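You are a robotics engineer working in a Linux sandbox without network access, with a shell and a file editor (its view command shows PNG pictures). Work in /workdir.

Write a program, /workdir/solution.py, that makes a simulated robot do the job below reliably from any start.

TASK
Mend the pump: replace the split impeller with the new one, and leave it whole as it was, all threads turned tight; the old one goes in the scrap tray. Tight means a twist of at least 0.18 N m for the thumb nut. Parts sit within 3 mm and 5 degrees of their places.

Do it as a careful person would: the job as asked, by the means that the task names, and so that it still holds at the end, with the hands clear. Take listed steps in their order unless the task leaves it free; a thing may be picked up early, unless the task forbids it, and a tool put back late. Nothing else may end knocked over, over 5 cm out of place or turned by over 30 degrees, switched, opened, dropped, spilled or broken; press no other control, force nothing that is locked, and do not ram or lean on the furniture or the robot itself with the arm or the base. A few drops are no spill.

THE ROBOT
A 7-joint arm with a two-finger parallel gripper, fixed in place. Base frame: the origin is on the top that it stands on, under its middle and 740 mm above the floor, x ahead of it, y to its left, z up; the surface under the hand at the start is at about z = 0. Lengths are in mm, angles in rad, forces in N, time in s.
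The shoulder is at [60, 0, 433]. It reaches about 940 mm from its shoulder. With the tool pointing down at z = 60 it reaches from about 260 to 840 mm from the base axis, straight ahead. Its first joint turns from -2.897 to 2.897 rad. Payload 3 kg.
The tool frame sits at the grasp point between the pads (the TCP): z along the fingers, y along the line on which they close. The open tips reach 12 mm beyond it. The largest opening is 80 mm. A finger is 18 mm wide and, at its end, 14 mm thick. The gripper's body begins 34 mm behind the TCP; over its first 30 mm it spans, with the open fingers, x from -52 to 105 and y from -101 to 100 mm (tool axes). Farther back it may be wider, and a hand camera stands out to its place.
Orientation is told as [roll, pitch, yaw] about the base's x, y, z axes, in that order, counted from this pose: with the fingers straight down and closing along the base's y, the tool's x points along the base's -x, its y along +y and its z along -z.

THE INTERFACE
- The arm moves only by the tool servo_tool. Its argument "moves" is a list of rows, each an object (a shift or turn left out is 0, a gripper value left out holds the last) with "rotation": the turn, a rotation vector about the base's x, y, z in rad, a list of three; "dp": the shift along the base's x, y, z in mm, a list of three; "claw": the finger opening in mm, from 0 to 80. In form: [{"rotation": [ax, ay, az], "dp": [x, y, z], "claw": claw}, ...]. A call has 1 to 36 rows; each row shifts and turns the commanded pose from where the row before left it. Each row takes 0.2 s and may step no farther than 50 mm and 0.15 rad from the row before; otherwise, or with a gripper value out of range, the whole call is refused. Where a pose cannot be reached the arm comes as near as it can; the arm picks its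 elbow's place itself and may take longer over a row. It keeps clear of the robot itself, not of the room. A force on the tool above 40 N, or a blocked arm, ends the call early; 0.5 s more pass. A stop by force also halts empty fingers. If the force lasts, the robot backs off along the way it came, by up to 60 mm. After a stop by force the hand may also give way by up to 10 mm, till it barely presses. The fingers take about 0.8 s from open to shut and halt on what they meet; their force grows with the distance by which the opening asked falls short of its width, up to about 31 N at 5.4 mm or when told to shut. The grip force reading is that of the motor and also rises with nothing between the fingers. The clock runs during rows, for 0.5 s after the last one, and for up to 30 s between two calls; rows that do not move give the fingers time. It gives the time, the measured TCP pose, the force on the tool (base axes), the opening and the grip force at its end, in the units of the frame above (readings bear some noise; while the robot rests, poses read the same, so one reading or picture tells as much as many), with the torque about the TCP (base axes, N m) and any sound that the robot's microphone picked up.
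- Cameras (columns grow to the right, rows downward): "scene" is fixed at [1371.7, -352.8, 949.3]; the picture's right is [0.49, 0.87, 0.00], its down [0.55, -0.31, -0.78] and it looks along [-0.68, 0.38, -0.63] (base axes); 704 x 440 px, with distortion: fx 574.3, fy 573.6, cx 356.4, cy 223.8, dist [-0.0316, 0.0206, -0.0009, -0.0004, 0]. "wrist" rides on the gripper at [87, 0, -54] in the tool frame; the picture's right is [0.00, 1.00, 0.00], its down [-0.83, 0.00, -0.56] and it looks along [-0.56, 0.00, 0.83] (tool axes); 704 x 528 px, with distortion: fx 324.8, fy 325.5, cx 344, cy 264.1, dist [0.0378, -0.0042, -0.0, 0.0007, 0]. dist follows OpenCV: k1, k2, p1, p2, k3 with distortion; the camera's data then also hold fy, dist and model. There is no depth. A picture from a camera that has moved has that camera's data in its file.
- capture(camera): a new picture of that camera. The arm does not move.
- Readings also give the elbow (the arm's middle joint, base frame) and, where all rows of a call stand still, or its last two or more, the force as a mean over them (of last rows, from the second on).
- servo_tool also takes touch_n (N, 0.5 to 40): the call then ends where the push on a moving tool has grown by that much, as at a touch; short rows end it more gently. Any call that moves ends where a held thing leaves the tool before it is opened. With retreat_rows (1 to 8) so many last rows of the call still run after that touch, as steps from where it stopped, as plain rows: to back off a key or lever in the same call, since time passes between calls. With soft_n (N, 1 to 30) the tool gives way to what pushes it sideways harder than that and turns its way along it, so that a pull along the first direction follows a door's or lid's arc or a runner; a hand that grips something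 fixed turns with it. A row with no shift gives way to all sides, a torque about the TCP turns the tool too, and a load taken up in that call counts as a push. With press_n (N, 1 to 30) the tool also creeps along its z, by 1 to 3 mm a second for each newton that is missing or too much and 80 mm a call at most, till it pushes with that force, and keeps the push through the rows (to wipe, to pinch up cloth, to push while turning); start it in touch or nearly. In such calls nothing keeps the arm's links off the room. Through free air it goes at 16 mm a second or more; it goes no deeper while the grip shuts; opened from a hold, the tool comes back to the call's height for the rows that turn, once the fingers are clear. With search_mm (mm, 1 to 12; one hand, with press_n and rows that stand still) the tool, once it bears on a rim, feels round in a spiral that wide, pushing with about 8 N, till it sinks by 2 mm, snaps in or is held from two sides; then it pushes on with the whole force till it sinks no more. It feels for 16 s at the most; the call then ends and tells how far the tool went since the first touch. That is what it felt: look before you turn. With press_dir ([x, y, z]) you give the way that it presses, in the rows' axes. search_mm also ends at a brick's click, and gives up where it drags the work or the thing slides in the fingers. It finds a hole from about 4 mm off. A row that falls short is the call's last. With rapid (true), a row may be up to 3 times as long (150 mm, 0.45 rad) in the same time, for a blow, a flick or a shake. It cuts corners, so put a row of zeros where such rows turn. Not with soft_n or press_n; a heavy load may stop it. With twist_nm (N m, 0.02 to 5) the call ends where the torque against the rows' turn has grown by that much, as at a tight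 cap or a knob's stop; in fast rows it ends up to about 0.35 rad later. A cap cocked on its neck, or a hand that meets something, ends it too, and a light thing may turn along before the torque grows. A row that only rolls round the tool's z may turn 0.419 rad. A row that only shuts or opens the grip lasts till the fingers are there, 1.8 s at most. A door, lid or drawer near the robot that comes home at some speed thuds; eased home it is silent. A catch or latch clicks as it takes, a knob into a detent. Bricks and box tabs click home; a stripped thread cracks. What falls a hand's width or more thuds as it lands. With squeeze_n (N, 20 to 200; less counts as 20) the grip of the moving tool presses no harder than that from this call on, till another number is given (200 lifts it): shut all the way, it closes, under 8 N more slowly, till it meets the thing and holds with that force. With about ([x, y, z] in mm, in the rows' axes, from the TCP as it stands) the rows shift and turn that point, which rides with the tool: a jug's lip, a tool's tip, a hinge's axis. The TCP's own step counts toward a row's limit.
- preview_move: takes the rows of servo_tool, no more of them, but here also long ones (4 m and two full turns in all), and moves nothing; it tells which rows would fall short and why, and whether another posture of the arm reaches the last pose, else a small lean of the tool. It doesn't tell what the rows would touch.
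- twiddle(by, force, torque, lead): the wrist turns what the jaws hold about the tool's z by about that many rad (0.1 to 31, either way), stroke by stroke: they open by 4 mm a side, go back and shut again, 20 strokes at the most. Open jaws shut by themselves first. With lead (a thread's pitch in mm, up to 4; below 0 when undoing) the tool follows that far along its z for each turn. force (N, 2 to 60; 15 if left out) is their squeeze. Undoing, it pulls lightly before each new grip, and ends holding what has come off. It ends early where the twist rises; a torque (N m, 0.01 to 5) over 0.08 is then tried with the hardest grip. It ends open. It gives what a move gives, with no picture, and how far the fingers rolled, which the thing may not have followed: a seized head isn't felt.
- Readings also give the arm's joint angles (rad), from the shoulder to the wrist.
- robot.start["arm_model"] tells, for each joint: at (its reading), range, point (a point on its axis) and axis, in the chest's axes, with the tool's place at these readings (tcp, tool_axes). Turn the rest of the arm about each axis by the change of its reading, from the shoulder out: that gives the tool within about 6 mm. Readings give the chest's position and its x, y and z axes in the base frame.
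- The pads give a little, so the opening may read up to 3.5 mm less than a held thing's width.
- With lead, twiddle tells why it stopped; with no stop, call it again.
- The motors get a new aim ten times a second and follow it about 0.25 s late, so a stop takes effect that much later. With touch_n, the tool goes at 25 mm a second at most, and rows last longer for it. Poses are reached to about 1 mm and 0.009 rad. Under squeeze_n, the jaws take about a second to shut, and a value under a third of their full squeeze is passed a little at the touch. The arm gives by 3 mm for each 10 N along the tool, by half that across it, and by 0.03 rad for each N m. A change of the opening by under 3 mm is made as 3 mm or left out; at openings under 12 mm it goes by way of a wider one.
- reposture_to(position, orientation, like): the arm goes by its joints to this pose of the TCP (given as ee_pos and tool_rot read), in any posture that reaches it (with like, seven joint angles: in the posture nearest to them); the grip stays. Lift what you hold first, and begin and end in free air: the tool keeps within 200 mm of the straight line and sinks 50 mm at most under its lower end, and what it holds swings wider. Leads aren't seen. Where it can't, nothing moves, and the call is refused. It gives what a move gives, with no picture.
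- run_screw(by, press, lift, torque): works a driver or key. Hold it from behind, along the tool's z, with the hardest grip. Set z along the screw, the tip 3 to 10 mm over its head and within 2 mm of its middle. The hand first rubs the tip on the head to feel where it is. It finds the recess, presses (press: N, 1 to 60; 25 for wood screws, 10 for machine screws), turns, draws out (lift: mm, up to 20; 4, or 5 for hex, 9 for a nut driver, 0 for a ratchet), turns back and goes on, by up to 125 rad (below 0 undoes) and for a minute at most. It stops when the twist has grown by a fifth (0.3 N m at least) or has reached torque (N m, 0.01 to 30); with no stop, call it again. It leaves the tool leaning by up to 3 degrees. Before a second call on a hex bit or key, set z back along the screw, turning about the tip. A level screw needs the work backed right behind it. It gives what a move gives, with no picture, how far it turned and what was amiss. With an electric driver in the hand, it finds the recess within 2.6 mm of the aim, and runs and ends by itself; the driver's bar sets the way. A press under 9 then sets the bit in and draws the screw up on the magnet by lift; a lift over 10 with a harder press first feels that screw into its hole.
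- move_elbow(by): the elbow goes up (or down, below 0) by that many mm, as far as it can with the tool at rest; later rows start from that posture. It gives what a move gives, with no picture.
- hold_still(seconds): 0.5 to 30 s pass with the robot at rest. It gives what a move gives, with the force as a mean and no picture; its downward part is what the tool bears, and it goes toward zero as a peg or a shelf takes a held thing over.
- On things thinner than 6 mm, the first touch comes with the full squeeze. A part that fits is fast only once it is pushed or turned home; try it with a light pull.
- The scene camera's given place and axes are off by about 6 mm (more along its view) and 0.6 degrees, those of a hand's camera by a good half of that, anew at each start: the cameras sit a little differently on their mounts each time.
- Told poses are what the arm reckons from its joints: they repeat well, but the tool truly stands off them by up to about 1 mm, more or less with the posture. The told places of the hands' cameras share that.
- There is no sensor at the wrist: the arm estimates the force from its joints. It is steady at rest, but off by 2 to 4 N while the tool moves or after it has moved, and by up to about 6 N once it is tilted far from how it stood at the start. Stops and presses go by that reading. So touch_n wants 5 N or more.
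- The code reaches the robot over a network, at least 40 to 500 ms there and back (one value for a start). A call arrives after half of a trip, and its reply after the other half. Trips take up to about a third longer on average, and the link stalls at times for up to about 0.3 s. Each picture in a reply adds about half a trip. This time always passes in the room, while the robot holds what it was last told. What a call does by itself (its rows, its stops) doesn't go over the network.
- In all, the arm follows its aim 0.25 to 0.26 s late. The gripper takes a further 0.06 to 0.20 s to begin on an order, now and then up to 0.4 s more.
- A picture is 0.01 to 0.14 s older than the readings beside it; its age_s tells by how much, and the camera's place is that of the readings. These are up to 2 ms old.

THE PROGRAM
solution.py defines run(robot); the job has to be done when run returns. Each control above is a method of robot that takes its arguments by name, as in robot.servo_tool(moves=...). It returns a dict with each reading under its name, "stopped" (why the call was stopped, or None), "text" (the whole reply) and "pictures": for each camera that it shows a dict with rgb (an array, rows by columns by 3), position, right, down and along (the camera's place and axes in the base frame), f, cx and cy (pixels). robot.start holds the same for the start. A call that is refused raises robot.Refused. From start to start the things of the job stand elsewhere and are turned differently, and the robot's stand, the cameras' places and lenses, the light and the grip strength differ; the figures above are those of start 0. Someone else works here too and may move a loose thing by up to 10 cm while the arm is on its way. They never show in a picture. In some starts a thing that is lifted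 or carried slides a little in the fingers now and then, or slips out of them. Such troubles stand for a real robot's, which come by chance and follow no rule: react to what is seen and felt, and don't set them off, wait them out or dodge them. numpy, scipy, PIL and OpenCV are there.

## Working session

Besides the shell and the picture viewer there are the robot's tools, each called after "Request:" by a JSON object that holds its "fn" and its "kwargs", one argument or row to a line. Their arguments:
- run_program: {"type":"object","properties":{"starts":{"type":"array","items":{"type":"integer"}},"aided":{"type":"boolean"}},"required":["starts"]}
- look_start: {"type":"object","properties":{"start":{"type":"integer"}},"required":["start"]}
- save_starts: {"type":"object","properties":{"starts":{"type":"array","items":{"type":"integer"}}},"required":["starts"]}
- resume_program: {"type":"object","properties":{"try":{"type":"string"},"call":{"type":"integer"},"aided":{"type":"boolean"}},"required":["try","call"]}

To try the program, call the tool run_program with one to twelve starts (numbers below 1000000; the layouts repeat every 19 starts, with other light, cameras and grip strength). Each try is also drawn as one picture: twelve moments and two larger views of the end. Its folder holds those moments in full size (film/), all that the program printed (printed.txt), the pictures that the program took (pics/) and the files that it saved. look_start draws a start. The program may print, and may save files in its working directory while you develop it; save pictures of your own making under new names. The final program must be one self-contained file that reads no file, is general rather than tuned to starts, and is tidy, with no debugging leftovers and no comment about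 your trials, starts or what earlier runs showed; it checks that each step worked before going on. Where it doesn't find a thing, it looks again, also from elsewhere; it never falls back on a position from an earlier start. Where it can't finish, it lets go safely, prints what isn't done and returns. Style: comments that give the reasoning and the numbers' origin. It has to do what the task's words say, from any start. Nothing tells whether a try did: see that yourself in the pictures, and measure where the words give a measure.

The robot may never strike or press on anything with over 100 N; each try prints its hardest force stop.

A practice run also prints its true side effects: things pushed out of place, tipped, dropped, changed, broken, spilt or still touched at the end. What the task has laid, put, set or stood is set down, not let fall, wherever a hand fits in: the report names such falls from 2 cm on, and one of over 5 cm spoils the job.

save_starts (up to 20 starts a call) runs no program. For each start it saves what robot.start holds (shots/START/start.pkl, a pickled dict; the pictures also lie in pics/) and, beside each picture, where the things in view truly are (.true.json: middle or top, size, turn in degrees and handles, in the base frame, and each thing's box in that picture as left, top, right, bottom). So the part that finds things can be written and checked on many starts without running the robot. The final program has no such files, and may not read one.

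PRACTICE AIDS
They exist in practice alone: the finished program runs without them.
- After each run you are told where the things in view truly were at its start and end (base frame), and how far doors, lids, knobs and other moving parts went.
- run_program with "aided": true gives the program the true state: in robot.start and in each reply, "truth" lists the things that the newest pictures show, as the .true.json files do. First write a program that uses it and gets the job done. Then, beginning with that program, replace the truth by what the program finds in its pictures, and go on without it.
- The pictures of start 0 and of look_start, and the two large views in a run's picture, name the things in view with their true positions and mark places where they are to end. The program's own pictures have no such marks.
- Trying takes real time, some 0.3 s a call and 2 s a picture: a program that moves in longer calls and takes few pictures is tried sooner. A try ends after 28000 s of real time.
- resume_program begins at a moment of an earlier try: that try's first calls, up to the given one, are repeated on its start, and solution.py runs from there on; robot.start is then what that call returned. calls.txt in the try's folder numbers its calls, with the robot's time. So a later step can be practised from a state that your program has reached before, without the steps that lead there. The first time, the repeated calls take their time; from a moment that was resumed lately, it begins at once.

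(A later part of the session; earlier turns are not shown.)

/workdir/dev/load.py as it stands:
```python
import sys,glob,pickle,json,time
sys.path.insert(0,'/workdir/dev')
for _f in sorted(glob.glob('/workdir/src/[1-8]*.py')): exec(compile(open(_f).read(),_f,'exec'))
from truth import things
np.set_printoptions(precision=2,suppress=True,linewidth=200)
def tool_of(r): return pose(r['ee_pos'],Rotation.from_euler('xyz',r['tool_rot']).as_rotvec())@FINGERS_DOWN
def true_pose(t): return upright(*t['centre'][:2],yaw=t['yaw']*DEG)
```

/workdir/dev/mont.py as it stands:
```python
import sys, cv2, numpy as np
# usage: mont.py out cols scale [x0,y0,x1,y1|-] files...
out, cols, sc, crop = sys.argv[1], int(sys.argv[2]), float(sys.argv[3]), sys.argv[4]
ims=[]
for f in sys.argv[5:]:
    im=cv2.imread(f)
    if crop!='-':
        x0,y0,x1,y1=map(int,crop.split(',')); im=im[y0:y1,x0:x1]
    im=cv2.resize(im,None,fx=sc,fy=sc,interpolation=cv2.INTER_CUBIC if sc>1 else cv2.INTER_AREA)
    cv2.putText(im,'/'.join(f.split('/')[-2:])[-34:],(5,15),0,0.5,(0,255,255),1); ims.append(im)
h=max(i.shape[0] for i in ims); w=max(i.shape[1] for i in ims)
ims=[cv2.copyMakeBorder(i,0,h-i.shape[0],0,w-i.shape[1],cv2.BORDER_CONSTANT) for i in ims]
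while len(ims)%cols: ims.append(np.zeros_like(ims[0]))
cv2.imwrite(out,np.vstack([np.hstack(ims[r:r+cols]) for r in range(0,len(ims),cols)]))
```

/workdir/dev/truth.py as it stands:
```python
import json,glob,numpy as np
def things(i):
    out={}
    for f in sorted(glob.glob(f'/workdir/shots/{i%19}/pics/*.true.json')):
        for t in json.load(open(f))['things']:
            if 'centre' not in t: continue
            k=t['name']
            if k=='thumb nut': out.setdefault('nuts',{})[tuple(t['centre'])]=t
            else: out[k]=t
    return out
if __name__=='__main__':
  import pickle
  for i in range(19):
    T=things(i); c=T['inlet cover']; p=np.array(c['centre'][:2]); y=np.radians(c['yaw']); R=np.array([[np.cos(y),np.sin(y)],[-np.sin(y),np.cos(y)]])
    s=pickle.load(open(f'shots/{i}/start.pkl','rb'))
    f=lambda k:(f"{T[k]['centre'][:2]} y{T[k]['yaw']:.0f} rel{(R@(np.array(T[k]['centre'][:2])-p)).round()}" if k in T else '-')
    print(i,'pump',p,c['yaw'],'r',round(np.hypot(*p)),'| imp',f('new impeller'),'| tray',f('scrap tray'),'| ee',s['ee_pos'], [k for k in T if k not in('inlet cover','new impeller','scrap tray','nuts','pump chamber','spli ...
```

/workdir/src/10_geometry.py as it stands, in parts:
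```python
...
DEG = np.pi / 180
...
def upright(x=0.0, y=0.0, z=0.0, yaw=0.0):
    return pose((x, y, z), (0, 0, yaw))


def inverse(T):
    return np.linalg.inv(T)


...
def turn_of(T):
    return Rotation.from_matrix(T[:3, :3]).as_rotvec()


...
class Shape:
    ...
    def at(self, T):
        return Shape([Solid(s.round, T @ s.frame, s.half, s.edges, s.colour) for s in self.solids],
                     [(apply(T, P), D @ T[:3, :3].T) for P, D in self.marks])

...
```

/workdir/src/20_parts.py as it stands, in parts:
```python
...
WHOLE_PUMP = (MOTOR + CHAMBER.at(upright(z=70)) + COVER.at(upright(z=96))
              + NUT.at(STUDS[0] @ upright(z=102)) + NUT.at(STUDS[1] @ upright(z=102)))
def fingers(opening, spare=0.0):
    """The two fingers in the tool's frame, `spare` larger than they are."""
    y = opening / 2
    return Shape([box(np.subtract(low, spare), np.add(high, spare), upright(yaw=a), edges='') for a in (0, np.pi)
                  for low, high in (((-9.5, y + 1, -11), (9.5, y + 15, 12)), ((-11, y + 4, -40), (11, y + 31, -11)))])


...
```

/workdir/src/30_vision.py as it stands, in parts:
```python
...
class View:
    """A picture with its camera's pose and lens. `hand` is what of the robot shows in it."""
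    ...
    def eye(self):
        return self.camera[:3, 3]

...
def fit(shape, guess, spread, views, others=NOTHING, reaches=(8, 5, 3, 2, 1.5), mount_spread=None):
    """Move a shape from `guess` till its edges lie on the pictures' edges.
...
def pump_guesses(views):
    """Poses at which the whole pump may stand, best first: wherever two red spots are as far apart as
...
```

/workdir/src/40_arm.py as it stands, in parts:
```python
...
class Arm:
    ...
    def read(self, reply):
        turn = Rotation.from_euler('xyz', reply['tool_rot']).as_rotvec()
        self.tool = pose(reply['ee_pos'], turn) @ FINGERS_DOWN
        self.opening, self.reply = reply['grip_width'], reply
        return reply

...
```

Request:
{"fn": "run_program", "kwargs": {
  "starts": [19,21,22,23,24,25,26,27,28],
  "aided": true
}}

```text
start 19: the program ran to its end; ended at 32 s after 17 calls; force stops 0; side effects: none; picture: runs/015_start19/film.png
truly, at the start (base frame, mm): new impeller middle [421.0, 57.0, 11.0], turned 112.0 degrees; pump chamber middle [557.0, 145.0, 83.0], turned 0.0 degrees; inlet cover middle [550.0, 145.0, 106.0], turned 0.0 degrees; thumb nut middle [578.0, 173.0, 118.0], turned 0.0 degrees; thumb nut middle [522.0, 116.0, 118.0], turned 0.0 degrees; scrap tray top [694.0, 194.0, 4.0], turned 112.0 degrees; pump leaflet middle [636.0, 463.0, 133.0], turned -2.0 degrees
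truly, at the end (base frame, mm): new impeller middle [421.0, 57.0, 11.0], turned 112.0 degrees; pump chamber middle [557.0, 145.0, 83.0], turned 0.0 degrees; inlet cover middle [550.0, 145.0, 106.0], turned 0.0 degrees; thumb nut middle [578.0, 173.0, 118.0], turned 0.0 degrees; thumb nut middle [522.0, 116.0, 118.0], turned 0.0 degrees; split impeller middle [550.0, 145.0, 84.0], turned 0.0 degrees; scrap tray top [694.0, 194.0, 4.0], turned 112.0 degrees; scrap tray middle [694.0, 194.0, 15.0], turned 112.0 degrees; pump leaflet middle [636.0, 463.0, 133.0], turned -2.0 degrees; purple cotton reel middle [730.0, -105.0, 28.0], turned -1.0 degrees; green cotton reel middle [370.0, -185.0, 28.0], turned -3.0 degrees

start 21: the program ran to its end; ended at 31 s after 17 calls; force stops 0; side effects: none; picture: runs/015_start21/film.png
truly, at the start (base frame, mm): new impeller middle [543.0, 120.0, 11.0], turned -51.0 degrees; pump chamber middle [457.0, 245.0, 83.0], turned 0.0 degrees; inlet cover middle [450.0, 245.0, 106.0], turned 0.0 degrees; thumb nut middle [478.0, 273.0, 118.0], turned 0.0 degrees; thumb nut middle [422.0, 217.0, 118.0], turned 0.0 degrees; split impeller middle [450.0, 245.0, 84.0], turned 0.0 degrees; scrap tray top [703.0, 223.0, 4.0], turned 164.0 degrees; purple cotton reel middle [630.0, -5.0, 28.0], turned -1.0 degrees; scrap tray middle [703.0, 223.0, 15.0], turned 164.0 degrees; green cotton reel middle [270.0, -85.0, 28.0], turned -3.0 degrees
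truly, at the end (base frame, mm): new impeller middle [543.0, 120.0, 11.0], turned -51.0 degrees; pump chamber middle [457.0, 245.0, 83.0], turned 0.0 degrees; inlet cover middle [450.0, 245.0, 106.0], turned 0.0 degrees; thumb nut middle [478.0, 273.0, 118.0], turned 0.0 degrees; thumb nut middle [422.0, 217.0, 118.0], turned 0.0 degrees; split impeller middle [450.0, 245.0, 84.0], turned 0.0 degrees; scrap tray top [703.0, 223.0, 4.0], turned 164.0 degrees; pump leaflet middle [489.0, 534.0, 133.0], turned 6.0 degrees; scrap tray middle [703.0, 223.0, 15.0], turned 164.0 degrees; purple cotton reel middle [630.0, -5.0, 28.0], turned -1.0 degrees; green cotton reel middle [270.0, -85.0, 28.0], turned -3.0 degrees

start 22: the program ran to its end; ended at 28 s after 17 calls; force stops 0; side effects: none; picture: runs/015_start22/film.png
truly, at the start (base frame, mm): new impeller middle [82.0, 553.0, 11.0], turned -170.0 degrees; pump chamber middle [150.0, 496.0, 83.0], turned 45.0 degrees; inlet cover middle [145.0, 491.0, 106.0], turned 45.0 degrees; thumb nut middle [145.0, 531.0, 118.0], turned 45.0 degrees; thumb nut middle [145.0, 451.0, 118.0], turned 45.0 degrees; scrap tray top [221.0, 657.0, 4.0], turned 91.0 degrees; purple cotton reel middle [449.0, 442.0, 28.0], turned 44.0 degrees; green cotton reel middle [251.0, 131.0, 28.0], turned 42.0 degrees
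truly, at the end (base frame, mm): new impeller middle [82.0, 553.0, 11.0], turned -170.0 degrees; pump chamber middle [150.0, 496.0, 83.0], turned 45.0 degrees; inlet cover middle [145.0, 491.0, 106.0], turned 45.0 degrees; thumb nut middle [145.0, 531.0, 118.0], turned 45.0 degrees; thumb nut middle [145.0, 451.0, 118.0], turned 45.0 degrees; split impeller middle [145.0, 491.0, 84.0], turned 45.0 degrees; scrap tray top [221.0, 657.0, 4.0], turned 91.0 degrees; scrap tray middle [221.0, 657.0, 15.0], turned 91.0 degrees; pump leaflet middle [-9.0, 741.0, 133.0], turned 53.0 degrees; purple cotton reel middle [449.0, 442.0, 28.0], turned 44.0 degrees; green cotton reel middle [251.0, 131.0, 28.0], turned 42.0 degrees

start 23: the program ran to its end; ended at 26 s after 17 calls; force stops 0; side effects: none; picture: runs/015_start23/film.png
truly, at the start (base frame, mm): new impeller middle [255.0, 562.0, 11.0], turned -81.0 degrees; pump chamber middle [185.0, 461.0, 83.0], turned 45.0 degrees; inlet cover middle [180.0, 456.0, 106.0], turned 45.0 degrees; thumb nut middle [180.0, 496.0, 118.0], turned 45.0 degrees; thumb nut middle [180.0, 416.0, 118.0], turned 45.0 degrees; split impeller middle [180.0, 456.0, 84.0], turned 45.0 degrees; scrap tray top [373.0, 506.0, 4.0], turned 91.0 degrees; pump leaflet middle [75.0, 655.0, 133.0], turned 60.0 degrees; scrap tray middle [373.0, 506.0, 15.0], turned 91.0 degrees
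truly, at the end (base frame, mm): new impeller middle [255.0, 562.0, 11.0], turned -81.0 degrees; pump chamber middle [185.0, 461.0, 83.0], turned 45.0 degrees; inlet cover middle [180.0, 456.0, 106.0], turned 45.0 degrees; thumb nut middle [180.0, 496.0, 118.0], turned 45.0 degrees; thumb nut middle [180.0, 416.0, 118.0], turned 45.0 degrees; split impeller middle [180.0, 456.0, 84.0], turned 45.0 degrees; scrap tray top [373.0, 506.0, 4.0], turned 91.0 degrees; pump leaflet middle [75.0, 655.0, 133.0], turned 60.0 degrees; scrap tray middle [373.0, 506.0, 15.0], turned 91.0 degrees; purple cotton reel middle [484.0, 407.0, 28.0], turned 44.0 degrees; green cotton reel middle [286.0, 96.0, 28.0], turned 42.0 degrees

start 24: the program ran to its end; ended at 27 s after 17 calls; force stops 0; side effects: none; picture: runs/015_start24/film.png
truly, at the start (base frame, mm): new impeller middle [456.0, 304.0, 11.0], turned -102.0 degrees; pump chamber middle [362.0, 426.0, 83.0], turned 45.0 degrees; inlet cover middle [357.0, 421.0, 106.0], turned 45.0 degrees; thumb nut middle [357.0, 461.0, 118.0], turned 45.0 degrees; thumb nut middle [357.0, 381.0, 118.0], turned 45.0 degrees; scrap tray top [619.0, 549.0, 4.0], turned -124.0 degrees; pump leaflet middle [139.0, 503.0, 133.0], turned 57.0 degrees
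truly, at the end (base frame, mm): new impeller middle [456.0, 304.0, 11.0], turned -102.0 degrees; pump chamber middle [362.0, 426.0, 83.0], turned 45.0 degrees; inlet cover middle [357.0, 421.0, 106.0], turned 45.0 degrees; thumb nut middle [357.0, 461.0, 118.0], turned 45.0 degrees; thumb nut middle [357.0, 381.0, 118.0], turned 45.0 degrees; split impeller middle [357.0, 421.0, 84.0], turned 45.0 degrees; scrap tray top [619.0, 549.0, 4.0], turned -124.0 degrees; pump leaflet middle [139.0, 503.0, 133.0], turned 57.0 degrees; scrap tray middle [619.0, 549.0, 15.0], turned -124.0 degrees; purple cotton reel middle [661.0, 371.0, 28.0], turned 44.0 degrees; green cotton reel middle [463.0, 60.0, 28.0], turned 42.0 degrees

start 25: the program ran to its end; ended at 30 s after 17 calls; force stops 0; side effects: none; picture: runs/015_start25/film.png
truly, at the start (base frame, mm): new impeller middle [787.0, 40.0, 11.0], turned 151.0 degrees; pump chamber middle [557.0, 145.0, 83.0], turned 0.0 degrees; inlet cover middle [550.0, 145.0, 106.0], turned 0.0 degrees; thumb nut middle [578.0, 173.0, 118.0], turned 0.0 degrees; thumb nut middle [522.0, 116.0, 118.0], turned 0.0 degrees; split impeller middle [550.0, 145.0, 84.0], turned 0.0 degrees; scrap tray top [719.0, 212.0, 4.0], turned 110.0 degrees
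truly, at the end (base frame, mm): new impeller middle [787.0, 40.0, 11.0], turned 151.0 degrees; pump chamber middle [557.0, 145.0, 83.0], turned 0.0 degrees; inlet cover middle [550.0, 145.0, 106.0], turned 0.0 degrees; thumb nut middle [578.0, 173.0, 118.0], turned 0.0 degrees; thumb nut middle [522.0, 116.0, 118.0], turned 0.0 degrees; split impeller middle [550.0, 145.0, 84.0], turned 0.0 degrees; scrap tray top [719.0, 212.0, 4.0], turned 110.0 degrees; scrap tray middle [719.0, 212.0, 15.0], turned 110.0 degrees; pump leaflet middle [640.0, 438.0, 133.0], turned 5.0 degrees; purple cotton reel middle [730.0, -105.0, 28.0], turned -1.0 degrees; green cotton reel middle [370.0, -185.0, 28.0], turned -3.0 degrees

start 26: the program ran to its end; ended at 29 s after 17 calls; force stops 0; side effects: none; picture: runs/015_start26/film.png
truly, at the start (base frame, mm): new impeller middle [636.0, 106.0, 11.0], turned 77.0 degrees; pump chamber middle [507.0, 245.0, 83.0], turned 0.0 degrees; inlet cover middle [500.0, 245.0, 106.0], turned 0.0 degrees; thumb nut middle [528.0, 273.0, 118.0], turned 0.0 degrees; thumb nut middle [472.0, 217.0, 118.0], turned 0.0 degrees; scrap tray top [798.0, 188.0, 4.0], turned 29.0 degrees; pump leaflet middle [458.0, 515.0, 133.0], turned 5.0 degrees
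truly, at the end (base frame, mm): new impeller middle [636.0, 106.0, 11.0], turned 77.0 degrees; pump chamber middle [507.0, 245.0, 83.0], turned 0.0 degrees; inlet cover middle [500.0, 245.0, 106.0], turned 0.0 degrees; thumb nut middle [528.0, 273.0, 118.0], turned 0.0 degrees; thumb nut middle [472.0, 217.0, 118.0], turned 0.0 degrees; split impeller middle [500.0, 245.0, 84.0], turned 0.0 degrees; scrap tray top [798.0, 188.0, 4.0], turned 29.0 degrees; pump leaflet middle [458.0, 515.0, 133.0], turned 5.0 degrees; purple cotton reel middle [680.0, -5.0, 28.0], turned -1.0 degrees; scrap tray middle [798.0, 188.0, 15.0], turned 29.0 degrees; green cotton reel middle [320.0, -85.0, 28.0], turned -3.0 degrees

start 27: the program ran to its end; ended at 30 s after 17 calls; force stops 0; side effects: none; picture: runs/015_start27/film.png
truly, at the start (base frame, mm): new impeller middle [482.0, 300.0, 11.0], turned 132.0 degrees; pump chamber middle [507.0, 195.0, 83.0], turned 0.0 degrees; inlet cover middle [500.0, 195.0, 106.0], turned 0.0 degrees; thumb nut middle [528.0, 223.0, 118.0], turned 0.0 degrees; thumb nut middle [472.0, 167.0, 118.0], turned 0.0 degrees; scrap tray top [683.0, 250.0, 4.0], turned -99.0 degrees; green cotton reel middle [320.0, -135.0, 28.0], turned -3.0 degrees; purple cotton reel middle [680.0, -55.0, 28.0], turned -1.0 degrees
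truly, at the end (base frame, mm): new impeller middle [482.0, 300.0, 11.0], turned 132.0 degrees; pump chamber middle [507.0, 195.0, 83.0], turned 0.0 degrees; inlet cover middle [500.0, 195.0, 106.0], turned 0.0 degrees; thumb nut middle [528.0, 223.0, 118.0], turned 0.0 degrees; thumb nut middle [472.0, 167.0, 118.0], turned 0.0 degrees; split impeller middle [500.0, 195.0, 84.0], turned 0.0 degrees; scrap tray top [683.0, 250.0, 4.0], turned -99.0 degrees; scrap tray middle [683.0, 250.0, 15.0], turned -99.0 degrees; pump leaflet middle [429.0, 446.0, 133.0], turned 2.0 degrees; purple cotton reel middle [680.0, -55.0, 28.0], turned -1.0 degrees; green cotton reel middle [320.0, -135.0, 28.0], turned -3.0 degrees

start 28: the program ran to its end; ended at 29 s after 17 calls; force stops 0; side effects: none; picture: runs/015_start28/film.png
truly, at the start (base frame, mm): new impeller middle [426.0, 78.0, 11.0], turned 46.0 degrees; pump chamber middle [457.0, 195.0, 83.0], turned 0.0 degrees; inlet cover middle [450.0, 195.0, 106.0], turned 0.0 degrees; thumb nut middle [478.0, 223.0, 118.0], turned 0.0 degrees; thumb nut middle [422.0, 167.0, 118.0], turned 0.0 degrees; split impeller middle [450.0, 195.0, 84.0], turned 0.0 degrees; scrap tray top [598.0, 120.0, 4.0], turned 91.0 degrees; purple cotton reel middle [630.0, -55.0, 28.0], turned -1.0 degrees; scrap tray middle [598.0, 120.0, 15.0], turned 91.0 degrees
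truly, at the end (base frame, mm): new impeller middle [426.0, 78.0, 11.0], turned 46.0 degrees; pump chamber middle [457.0, 195.0, 83.0], turned 0.0 degrees; inlet cover middle [450.0, 195.0, 106.0], turned 0.0 degrees; thumb nut middle [478.0, 223.0, 118.0], turned 0.0 degrees; thumb nut middle [422.0, 167.0, 118.0], turned 0.0 degrees; split impeller middle [450.0, 195.0, 84.0], turned 0.0 degrees; scrap tray top [598.0, 120.0, 4.0], turned 91.0 degrees; scrap tray middle [598.0, 120.0, 15.0], turned 91.0 degrees; pump leaflet middle [419.0, 457.0, 133.0], turned -10.0 degrees; purple cotton reel middle [630.0, -55.0, 28.0], turned -1.0 degrees; green cotton reel middle [270.0, -135.0, 28.0], turned -3.0 degrees
```

Request:
{"fn": "run_program", "kwargs": {
  "starts": [29,30,31,32,33,35,36,37],
  "aided": true
}}

```text
start 29: the program ran to its end; ended at 29 s after 17 calls; force stops 0; side effects: none; picture: runs/016_start29/film.png
truly, at the start (base frame, mm): new impeller middle [513.0, 268.0, 11.0], turned -40.0 degrees; pump chamber middle [507.0, 145.0, 83.0], turned 0.0 degrees; inlet cover middle [500.0, 145.0, 106.0], turned 0.0 degrees; thumb nut middle [528.0, 173.0, 118.0], turned 0.0 degrees; thumb nut middle [472.0, 117.0, 118.0], turned 0.0 degrees; split impeller middle [500.0, 145.0, 84.0], turned 0.0 degrees; scrap tray top [770.0, 21.0, 4.0], turned 162.0 degrees; purple cotton reel middle [680.0, -105.0, 28.0], turned -1.0 degrees; green cotton reel middle [320.0, -185.0, 28.0], turned -3.0 degrees; scrap tray middle [770.0, 21.0, 15.0], turned 162.0 degrees
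truly, at the end (base frame, mm): new impeller middle [513.0, 268.0, 11.0], turned -40.0 degrees; pump chamber middle [507.0, 145.0, 83.0], turned 0.0 degrees; inlet cover middle [500.0, 145.0, 106.0], turned 0.0 degrees; thumb nut middle [528.0, 173.0, 118.0], turned 0.0 degrees; thumb nut middle [472.0, 117.0, 118.0], turned 0.0 degrees; split impeller middle [500.0, 145.0, 84.0], turned 0.0 degrees; scrap tray top [770.0, 21.0, 4.0], turned 162.0 degrees; pump leaflet middle [502.0, 430.0, 133.0], turned -3.0 degrees; purple cotton reel middle [680.0, -105.0, 28.0], turned -1.0 degrees; scrap tray middle [770.0, 21.0, 15.0], turned 162.0 degrees; green cotton reel middle [320.0, -185.0, 28.0], turned -3.0 degrees

start 30: the program ran to its end; ended at 34 s after 17 calls; force stops 0; side effects: none; picture: runs/016_start30/film.png
truly, at the start (base frame, mm): new impeller middle [571.0, 55.0, 11.0], turned 77.0 degrees; pump chamber middle [457.0, 145.0, 83.0], turned 0.0 degrees; inlet cover middle [450.0, 145.0, 106.0], turned 0.0 degrees; thumb nut middle [478.0, 173.0, 118.0], turned 0.0 degrees; thumb nut middle [422.0, 117.0, 118.0], turned 0.0 degrees; split impeller middle [450.0, 145.0, 84.0], turned 0.0 degrees; scrap tray top [614.0, 205.0, 4.0], turned -59.0 degrees; purple cotton reel middle [630.0, -105.0, 28.0], turned -1.0 degrees; scrap tray middle [614.0, 205.0, 15.0], turned -59.0 degrees
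truly, at the end (base frame, mm): new impeller middle [571.0, 55.0, 11.0], turned 77.0 degrees; pump chamber middle [457.0, 145.0, 83.0], turned 0.0 degrees; inlet cover middle [450.0, 145.0, 106.0], turned 0.0 degrees; thumb nut middle [478.0, 173.0, 118.0], turned 0.0 degrees; thumb nut middle [422.0, 117.0, 118.0], turned 0.0 degrees; split impeller middle [450.0, 145.0, 84.0], turned 0.0 degrees; scrap tray top [614.0, 205.0, 4.0], turned -59.0 degrees; scrap tray middle [614.0, 205.0, 15.0], turned -59.0 degrees; pump leaflet middle [446.0, 460.0, 133.0], turned 1.0 degrees; purple cotton reel middle [630.0, -105.0, 28.0], turned -1.0 degrees; green cotton reel middle [270.0, -185.0, 28.0], turned -3.0 degrees

start 31: the program ran to its end; ended at 31 s after 17 calls; force stops 0; side effects: none; picture: runs/016_start31/film.png
truly, at the start (base frame, mm): new impeller middle [516.0, 199.0, 11.0], turned -76.0 degrees; pump chamber middle [457.0, 95.0, 83.0], turned 0.0 degrees; inlet cover middle [450.0, 95.0, 106.0], turned 0.0 degrees; thumb nut middle [478.0, 123.0, 118.0], turned 0.0 degrees; thumb nut middle [422.0, 67.0, 118.0], turned 0.0 degrees; split impeller middle [450.0, 95.0, 84.0], turned 0.0 degrees; scrap tray top [700.0, 155.0, 4.0], turned 0.0 degrees; pump leaflet middle [373.0, 379.0, 133.0], turned 9.0 degrees; scrap tray middle [700.0, 155.0, 15.0], turned 0.0 degrees
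truly, at the end (base frame, mm): new impeller middle [516.0, 199.0, 11.0], turned -76.0 degrees; pump chamber middle [457.0, 95.0, 83.0], turned 0.0 degrees; inlet cover middle [450.0, 95.0, 106.0], turned 0.0 degrees; thumb nut middle [478.0, 123.0, 118.0], turned 0.0 degrees; thumb nut middle [422.0, 67.0, 118.0], turned 0.0 degrees; split impeller middle [450.0, 95.0, 84.0], turned 0.0 degrees; scrap tray top [700.0, 155.0, 4.0], turned 0.0 degrees; pump leaflet middle [373.0, 379.0, 133.0], turned 9.0 degrees; scrap tray middle [700.0, 155.0, 15.0], turned 0.0 degrees; purple cotton reel middle [630.0, -155.0, 28.0], turned -1.0 degrees; green cotton reel middle [270.0, -235.0, 28.0], turned -3.0 degrees

start 32: the program ran to its end; ended at 31 s after 17 calls; force stops 0; side effects: none; picture: runs/016_start32/film.png
truly, at the start (base frame, mm): new impeller middle [444.0, 456.0, 11.0], turned 76.0 degrees; pump chamber middle [362.0, 355.0, 83.0], turned 45.0 degrees; inlet cover middle [357.0, 350.0, 106.0], turned 45.0 degrees; thumb nut middle [357.0, 390.0, 118.0], turned 45.0 degrees; thumb nut middle [357.0, 310.0, 118.0], turned 45.0 degrees; scrap tray top [491.0, 569.0, 4.0], turned 45.0 degrees; green cotton reel middle [463.0, -11.0, 28.0], turned 42.0 degrees; purple cotton reel middle [661.0, 301.0, 28.0], turned 44.0 degrees
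truly, at the end (base frame, mm): new impeller middle [444.0, 456.0, 11.0], turned 76.0 degrees; pump chamber middle [362.0, 355.0, 83.0], turned 45.0 degrees; inlet cover middle [357.0, 350.0, 106.0], turned 45.0 degrees; thumb nut middle [357.0, 390.0, 118.0], turned 45.0 degrees; thumb nut middle [357.0, 310.0, 118.0], turned 45.0 degrees; split impeller middle [357.0, 350.0, 84.0], turned 45.0 degrees; scrap tray top [491.0, 569.0, 4.0], turned 45.0 degrees; pump leaflet middle [186.0, 610.0, 133.0], turned 48.0 degrees; scrap tray middle [491.0, 569.0, 15.0], turned 45.0 degrees; purple cotton reel middle [661.0, 301.0, 28.0], turned 44.0 degrees; green cotton reel middle [463.0, -11.0, 28.0], turned 42.0 degrees

start 33: the program ran to its end; ended at 29 s after 17 calls; force stops 0; side effects: none; picture: runs/016_start33/film.png
truly, at the start (base frame, mm): new impeller middle [621.0, 107.0, 11.0], turned -60.0 degrees; pump chamber middle [507.0, 145.0, 83.0], turned 0.0 degrees; inlet cover middle [500.0, 145.0, 106.0], turned 0.0 degrees; thumb nut middle [528.0, 173.0, 118.0], turned 0.0 degrees; thumb nut middle [472.0, 117.0, 118.0], turned 0.0 degrees; scrap tray top [683.0, -16.0, 4.0], turned -178.0 degrees; pump leaflet middle [566.0, 320.0, 133.0], turned -1.0 degrees
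truly, at the end (base frame, mm): new impeller middle [621.0, 107.0, 11.0], turned -60.0 degrees; pump chamber middle [507.0, 145.0, 83.0], turned 0.0 degrees; inlet cover middle [500.0, 145.0, 106.0], turned 0.0 degrees; thumb nut middle [528.0, 173.0, 118.0], turned 0.0 degrees; thumb nut middle [472.0, 117.0, 118.0], turned 0.0 degrees; split impeller middle [500.0, 145.0, 84.0], turned 0.0 degrees; scrap tray top [683.0, -16.0, 4.0], turned -178.0 degrees; pump leaflet middle [566.0, 320.0, 133.0], turned -1.0 degrees; scrap tray middle [683.0, -16.0, 15.0], turned -178.0 degrees; purple cotton reel middle [680.0, -105.0, 28.0], turned -1.0 degrees; green cotton reel middle [320.0, -185.0, 28.0], turned -3.0 degrees

start 35: the program ran to its end; ended at 30 s after 18 calls; force stops 0; side effects: none; picture: runs/016_start35/film.png
truly, at the start (base frame, mm): new impeller middle [655.0, 200.0, 11.0], turned -121.0 degrees; pump chamber middle [557.0, 95.0, 83.0], turned 0.0 degrees; inlet cover middle [550.0, 95.0, 106.0], turned 0.0 degrees; thumb nut middle [578.0, 123.0, 118.0], turned 0.0 degrees; thumb nut middle [522.0, 66.0, 118.0], turned 0.0 degrees; scrap tray top [800.0, 155.0, 4.0], turned 0.0 degrees; green cotton reel middle [370.0, -235.0, 28.0], turned -3.0 degrees; purple cotton reel middle [730.0, -155.0, 28.0], turned -1.0 degrees
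truly, at the end (base frame, mm): new impeller middle [655.0, 200.0, 11.0], turned -121.0 degrees; pump chamber middle [557.0, 95.0, 83.0], turned 0.0 degrees; inlet cover middle [550.0, 95.0, 106.0], turned 0.0 degrees; thumb nut middle [578.0, 123.0, 118.0], turned 0.0 degrees; thumb nut middle [522.0, 66.0, 118.0], turned 0.0 degrees; split impeller middle [550.0, 95.0, 84.0], turned 0.0 degrees; scrap tray top [800.0, 155.0, 4.0], turned 0.0 degrees; pump leaflet middle [621.0, 400.0, 133.0], turned -2.0 degrees; scrap tray middle [800.0, 155.0, 15.0], turned 0.0 degrees; purple cotton reel middle [730.0, -155.0, 28.0], turned -1.0 degrees; green cotton reel middle [370.0, -235.0, 28.0], turned -3.0 degrees
[0.342, -0.36, -0.599, 2.529, -0.251, 0.929, -0.073] [-0.316, -0.3, 0.047, 2.536, 0.023, 0.902, -0.284] 3.9 [471.7, -112.5, 379.7]

start 36: the program ran to its end; ended at 30 s after 17 calls; force stops 0; side effects: none; picture: runs/016_start36/film.png
truly, at the start (base frame, mm): new impeller middle [266.0, 586.0, 11.0], turned 76.0 degrees; pump chamber middle [155.0, 457.0, 83.0], turned 90.0 degrees; inlet cover middle [155.0, 450.0, 106.0], turned 90.0 degrees; thumb nut middle [127.0, 478.0, 118.0], turned 90.0 degrees; thumb nut middle [183.0, 422.0, 118.0], turned 90.0 degrees; scrap tray top [95.0, 700.0, 4.0], turned 90.0 degrees; green cotton reel middle [485.0, 270.0, 28.0], turned 87.0 degrees; purple cotton reel middle [405.0, 630.0, 28.0], turned 89.0 degrees
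truly, at the end (base frame, mm): new impeller middle [266.0, 586.0, 11.0], turned 76.0 degrees; pump chamber middle [155.0, 457.0, 83.0], turned 90.0 degrees; inlet cover middle [155.0, 450.0, 106.0], turned 90.0 degrees; thumb nut middle [127.0, 478.0, 118.0], turned 90.0 degrees; thumb nut middle [183.0, 422.0, 118.0], turned 90.0 degrees; split impeller middle [155.0, 450.0, 84.0], turned 90.0 degrees; scrap tray top [95.0, 700.0, 4.0], turned 90.0 degrees; pump leaflet middle [-75.0, 547.0, 133.0], turned 91.0 degrees; scrap tray middle [95.0, 700.0, 15.0], turned 90.0 degrees; purple cotton reel middle [405.0, 630.0, 28.0], turned 89.0 degrees; green cotton reel middle [485.0, 270.0, 28.0], turned 87.0 degrees

start 37: the program ran to its end; ended at 28 s after 17 calls; force stops 0; side effects: none; picture: runs/016_start37/film.png
truly, at the start (base frame, mm): new impeller middle [642.0, 43.0, 11.0], turned 16.0 degrees; pump chamber middle [457.0, 145.0, 83.0], turned 0.0 degrees; inlet cover middle [450.0, 145.0, 106.0], turned 0.0 degrees; thumb nut middle [478.0, 173.0, 118.0], turned 0.0 degrees; thumb nut middle [422.0, 117.0, 118.0], turned 0.0 degrees; split impeller middle [450.0, 145.0, 84.0], turned 0.0 degrees; scrap tray top [610.0, 216.0, 4.0], turned -57.0 degrees; pump leaflet middle [536.0, 468.0, 133.0], turned 0.0 degrees; scrap tray middle [610.0, 216.0, 15.0], turned -57.0 degrees
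truly, at the end (base frame, mm): new impeller middle [642.0, 43.0, 11.0], turned 16.0 degrees; pump chamber middle [457.0, 145.0, 83.0], turned 0.0 degrees; inlet cover middle [450.0, 145.0, 106.0], turned 0.0 degrees; thumb nut middle [478.0, 173.0, 118.0], turned 0.0 degrees; thumb nut middle [422.0, 117.0, 118.0], turned 0.0 degrees; split impeller middle [450.0, 145.0, 84.0], turned 0.0 degrees; scrap tray top [610.0, 216.0, 4.0], turned -57.0 degrees; scrap tray middle [610.0, 216.0, 15.0], turned -57.0 degrees; pump leaflet middle [536.0, 468.0, 133.0], turned 0.0 degrees; purple cotton reel middle [630.0, -105.0, 28.0], turned -1.0 degrees; green cotton reel middle [270.0, -185.0, 28.0], turned -3.0 degrees
```

```bash
cd /workdir; python3 dev/mont.py dev/m.png 4 0.7 - runs/*_start33/pics/*wrist.png runs/*_start22/pics/*wrist.png
```

```text
(no output)
```

View /workdir/dev/m.png

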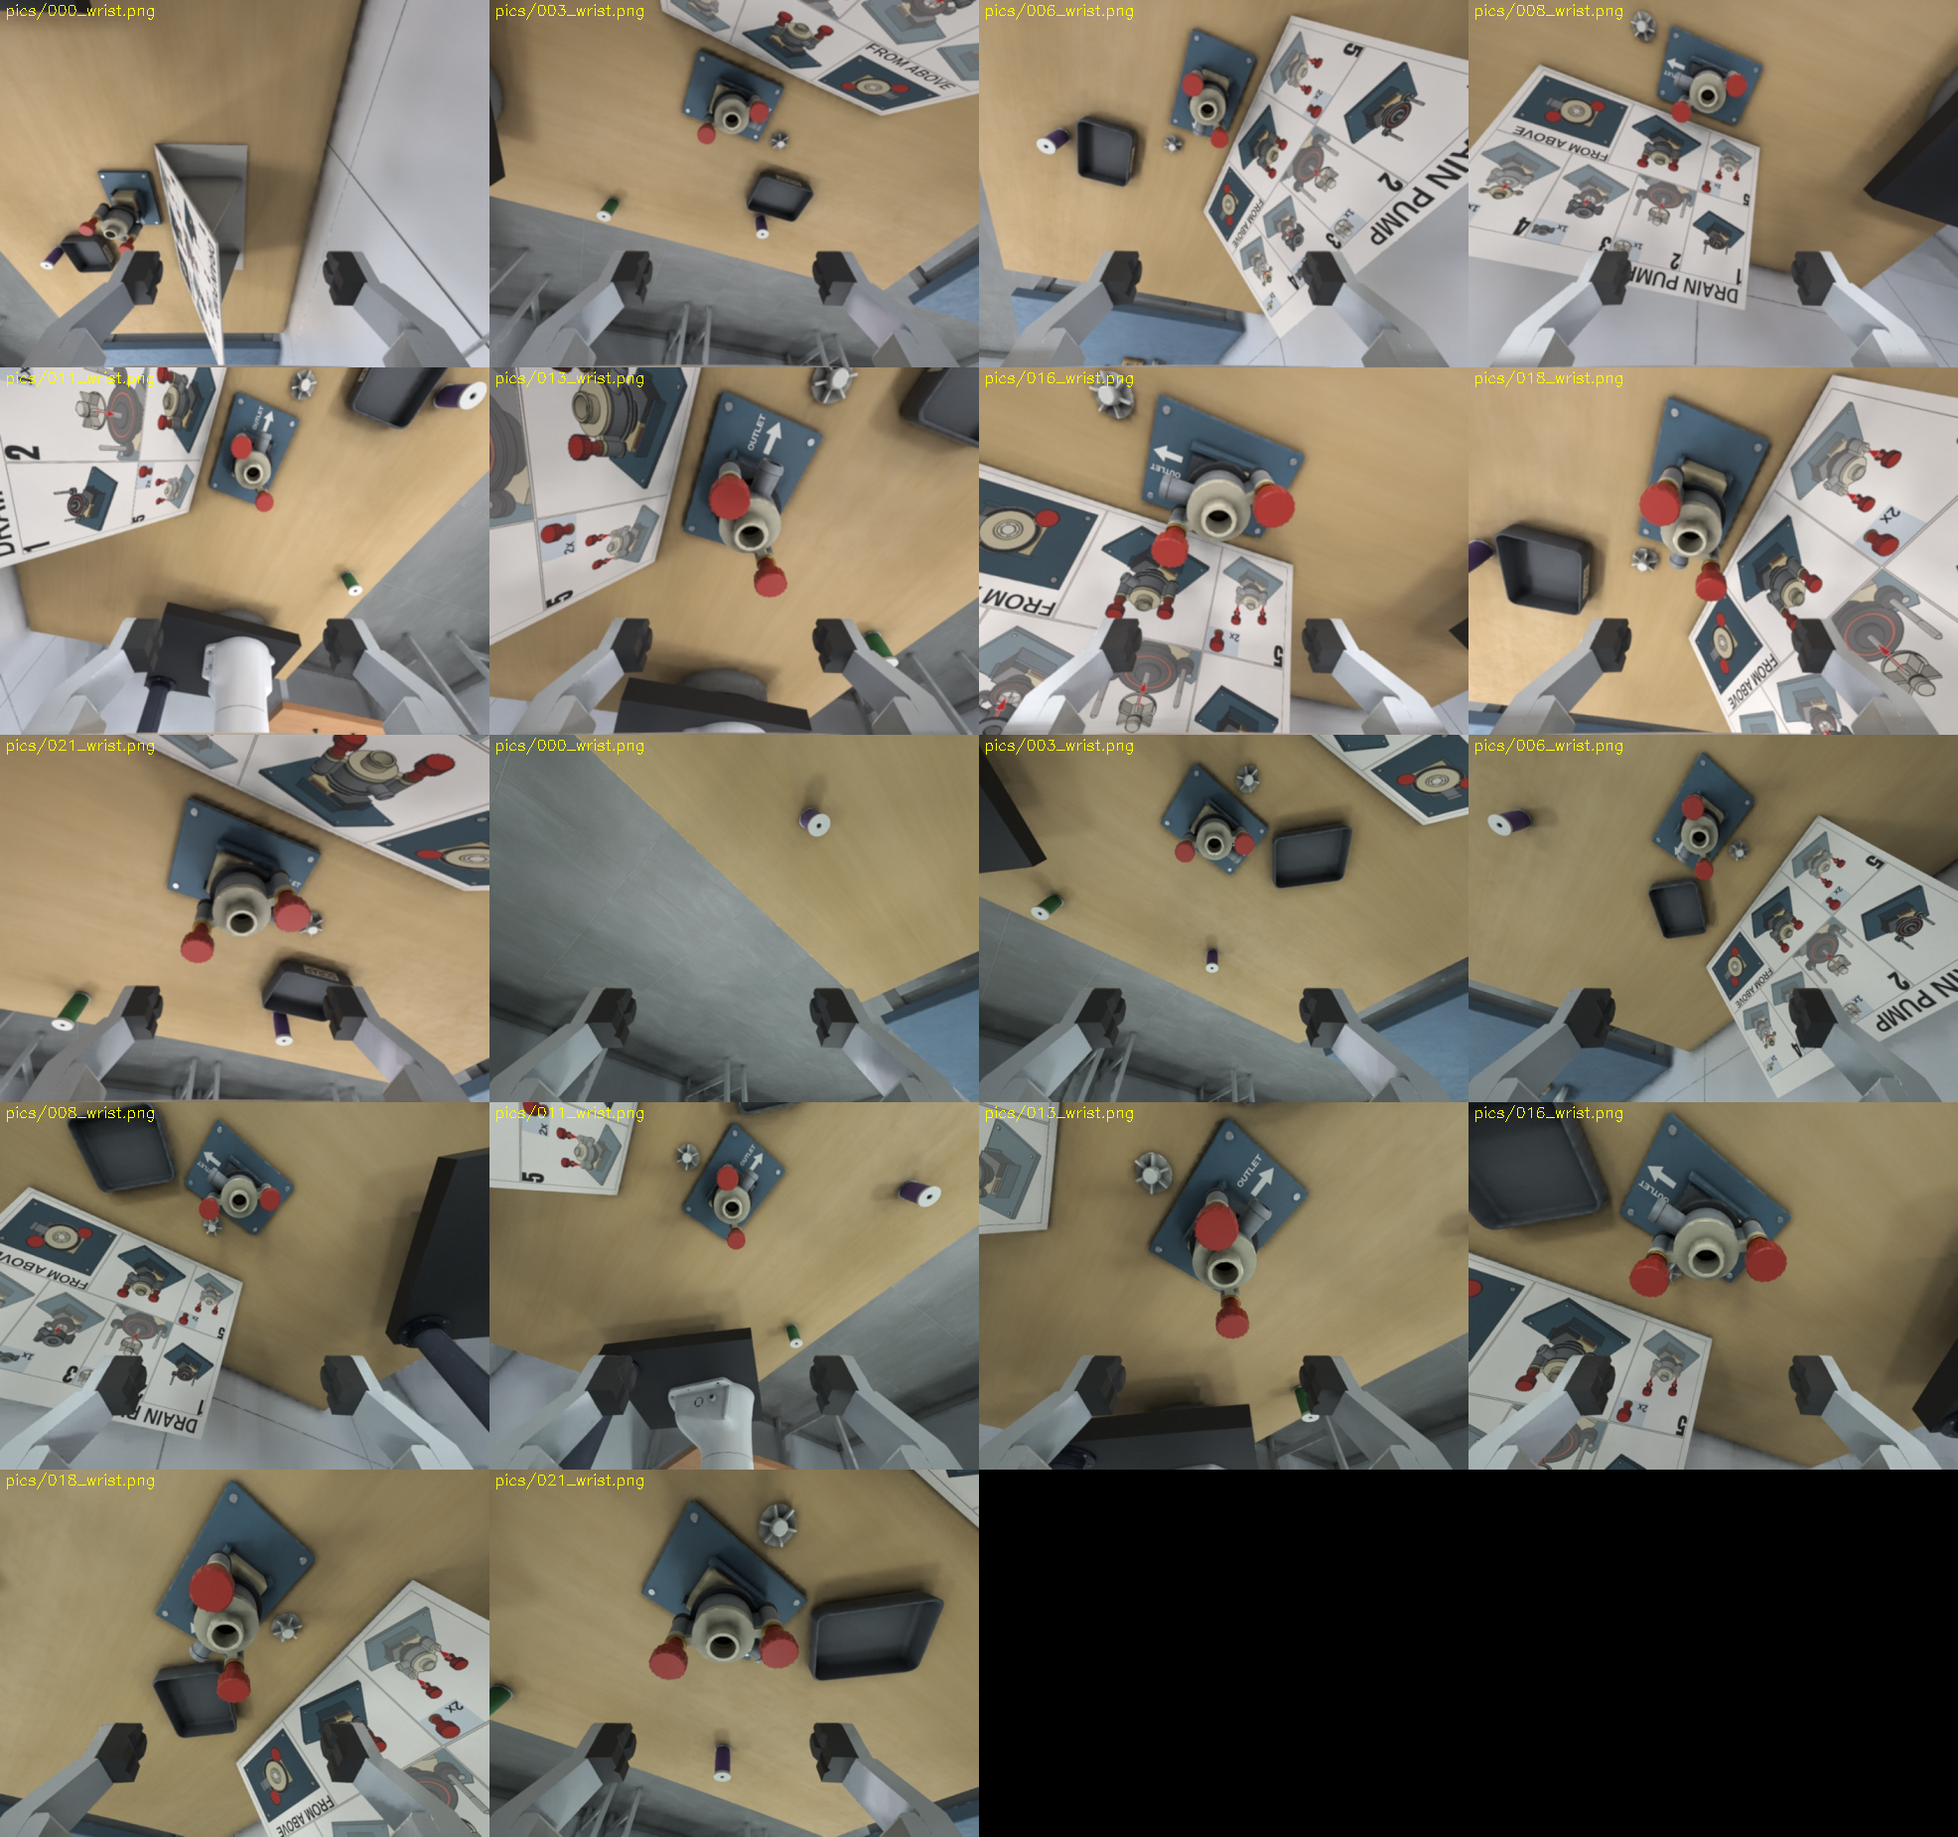

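```bash
cd /workdir; cat >> dev/load.py <<'EOF'
def survey_files(): return sorted(glob.glob('/workdir/runs/01[456]_start*/survey.pkl'),key=lambda f:int(f.split('start')[1].split('/')[0])%19)
def load_survey(f,mount=np.eye(4)):
    d=pickle.load(open(f,'rb')); n=int(f.split('start')[1].split('/')[0]); T={}
    for l in d['log']:
        for t in l['truth']:
            if 'centre' in t: T[t['name']]=t
    return n,d,[View(l['pic'],fingers(l['w'],2.5).at(l['tool']),mount) for l in d['log']],T
EOF
cat > dev/t2.py <<'EOF'
exec(open('/workdir/dev/load.py').read())
out={}
for f in survey_files():
    n,d,vs,TT=load_survey(f); t=time.time(); P=true_pose(TT['inlet cover'])
    G=pump_guesses(vs[:4]); t1=time.time()-t
    res=[fit(WHOLE_PUMP,G[0][1]@upright(yaw=a),(8,8,.5,.002,.002,.1),vs[:4],reaches=(6,3,2),mount_spread=(2,2,4,.005,.005,.005)) for a in(0,np.pi)]
    res.sort(key=lambda r:-r[1]); T,s,m=res[0]
    for v in vs: v.camera=v.camera@m
    T,s2,m2=fit(WHOLE_PUMP,T,(3,3,.7,.002,.002,.03),vs,reaches=(6,3,2,1.5),mount_spread=(2,2,4,.005,.005,.005)); m=m@m2
    print(n,[round(float(g[0]),2) for g in G[:1]],round(res[0][1],2),round(res[1][1],2),round(s2,2),T[:3,3],(T[:3,3]-P[:3,3]),turn_of(T@inverse(P))/DEG,m[:3,3],turn_of(m)*1000,'wood',np.ptp([v.wood for v in vs],axis=0),round(t1,1),round(time.time()-t,1))
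    out[n]=(T,m)
pickle.dump(out,open('dev/cal.pkl','wb'))
EOF
python3 dev/t2.py
```

```text
19 [0.6] 0.49 0.45 0.72 [550.66 143.99   0.06] [ 0.66 -1.01  0.06] [-0.14 -0.04  0.03] [ 0.4   0.18 -3.86] [2.23 5.91 3.04] wood [0.01 0.02 0.13] 2.0 2.9
1 [0.6] 0.49 0.44 0.48 [193.92 601.44   0.03] [-1.08  1.44  0.03] [ 0.05 -0.06 -0.51] [-2.19  0.4   0.36] [-5.55 -0.81  2.06] wood [0.01 0.02 0.18] 1.7 2.6
21 [0.67] 0.87 0.79 0.87 [449.88 244.57  -0.04] [-0.12 -0.43 -0.04] [-0.02  0.04 -0.03] [ 1.06  0.49 -0.55] [ 0.15 -0.59  0.17] wood [0.   0.01 0.09] 1.9 2.7
22 [0.66] 0.51 0.45 0.83 [143.48 491.42  -0.09] [-1.52  0.42 -0.09] [-0.05  0.05 -0.13] [ 2.33 -0.3   0.09] [-3.59  2.77  1.92] wood [0.01 0.01 0.17] 2.2 3.0
23 [0.65] 0.47 0.43 0.85 [178.98 456.64   0.07] [-1.02  0.64  0.07] [ 0.02  0.08 -0.05] [0.28 1.96 1.66] [-3.73 -6.53 -5.11] wood [0.01 0.02 0.14] 2.7 3.6
24 [0.6] 0.46 0.42 0.42 [354.4  422.91  -0.04] [-2.6   1.91 -0.04] [-0.51  0.41 -0.23] [-0.72  1.45  0.94] [5.77 3.21 2.58] wood [0.01 0.02 0.15] 2.0 2.9
25 [0.63] 0.51 0.46 0.88 [550.56 143.63  -0.19] [ 0.56 -1.37 -0.19] [ 0.06 -0.01 -0.56] [ 1.83  1.59 -4.8 ] [ 5.89  0.62 -4.27] wood [0.01 0.02 0.16] 2.4 3.3
26 [0.68] 0.83 0.74 0.8 [500.22 245.34   0.06] [0.22 0.34 0.06] [ 0.02 -0.01  0.04] [-1.26 -1.43 -2.32] [-10.94   1.32   1.49] wood [0.   0.02 0.07] 2.8 3.6
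27 [0.69] 0.8 0.73 0.74 [499.17 194.63   0.09] [-0.83 -0.37  0.09] [-0.16  0.   -0.36] [-0.3  -1.06  3.41] [-1.62 -4.75  2.46] wood [0.01 0.02 0.17] 2.8 3.6
28 [0.63] 0.49 0.49 0.76 [450.1  195.25  -0.04] [ 0.1   0.25 -0.04] [  0.07   0.11 179.24] [-3.4   0.38 -5.77] [-1.75  0.97  2.51] wood [0.01 0.02 0.21] 3.8 4.7
29 [0.61] 0.45 0.42 0.41 [502.17 147.08   0.08] [2.17 2.08 0.08] [ 0.26 -0.01 -0.45] [ 1.64 -1.75  5.77] [-5.54 -0.32 -0.55] wood [0.01 0.02 0.12] 3.7 4.6
30 [0.65] 0.86 0.76 0.86 [449.45 145.19  -0.23] [-0.55  0.19 -0.23] [0.09 0.07 0.08] [1.61 2.42 1.52] [1.08 3.51 0.6 ] wood [0.01 0.02 0.1 ] 3.8 4.6
31 [0.68] 0.87 0.78 0.86 [450.72  94.48  -0.13] [ 0.72 -0.52 -0.13] [-0.02 -0.05 -0.22] [ 0.54  2.25 -1.86] [0.01 1.56 1.94] wood [0.01 0.02 0.16] 2.5 3.4
32 [0.64] 0.51 0.47 0.88 [357.24 350.33  -0.2 ] [ 0.24  0.33 -0.2 ] [0.01 0.04 0.13] [ 0.91 -1.24  0.05] [1.72 5.56 3.19] wood [0.01 0.02 0.17] 3.3 4.1
33 [0.53] 0.45 0.4 0.41 [503.45 148.65  -0.22] [ 3.45  3.65 -0.22] [ 0.04  0.21 -0.01] [-0.3   3.08 -7.78] [3.34 0.82 1.17] wood [0.01 0.03 0.21] 2.1 3.0
15 [0.7] 0.82 0.76 0.81 [349.83 145.78   0.17] [-0.17  0.78  0.17] [0.05 0.04 0.21] [-2.44 -2.41  4.3 ] [0.73 7.65 0.37] wood [0.01 0.02 0.2 ] 2.0 2.9
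35 [0.71] 0.87 0.78 0.86 [549.78  94.79   0.28] [-0.22 -0.21  0.28] [0.03 0.04 0.03] [-0.7   0.26  4.89] [ 0.27  1.15 -3.04] wood [0.01 0.03 0.12] 3.6 4.5
36 [0.65] 0.47 0.42 0.61 [155.25 450.55   0.04] [0.25 0.55 0.04] [ 0.14  0.01 -0.38] [0.36 1.07 5.98] [-2.23  2.44  3.31] wood [0.01 0.03 0.2 ] 2.5 3.4
37 [0.64] 0.71 0.61 0.86 [450.01 144.91  -0.27] [ 0.01 -0.09 -0.27] [ 0.02 -0.03 -0.08] [-1.27 -0.56 -2.87] [ 0.4  -3.   -0.16] wood [0.01 0.03 0.14] 2.1 3.0
```

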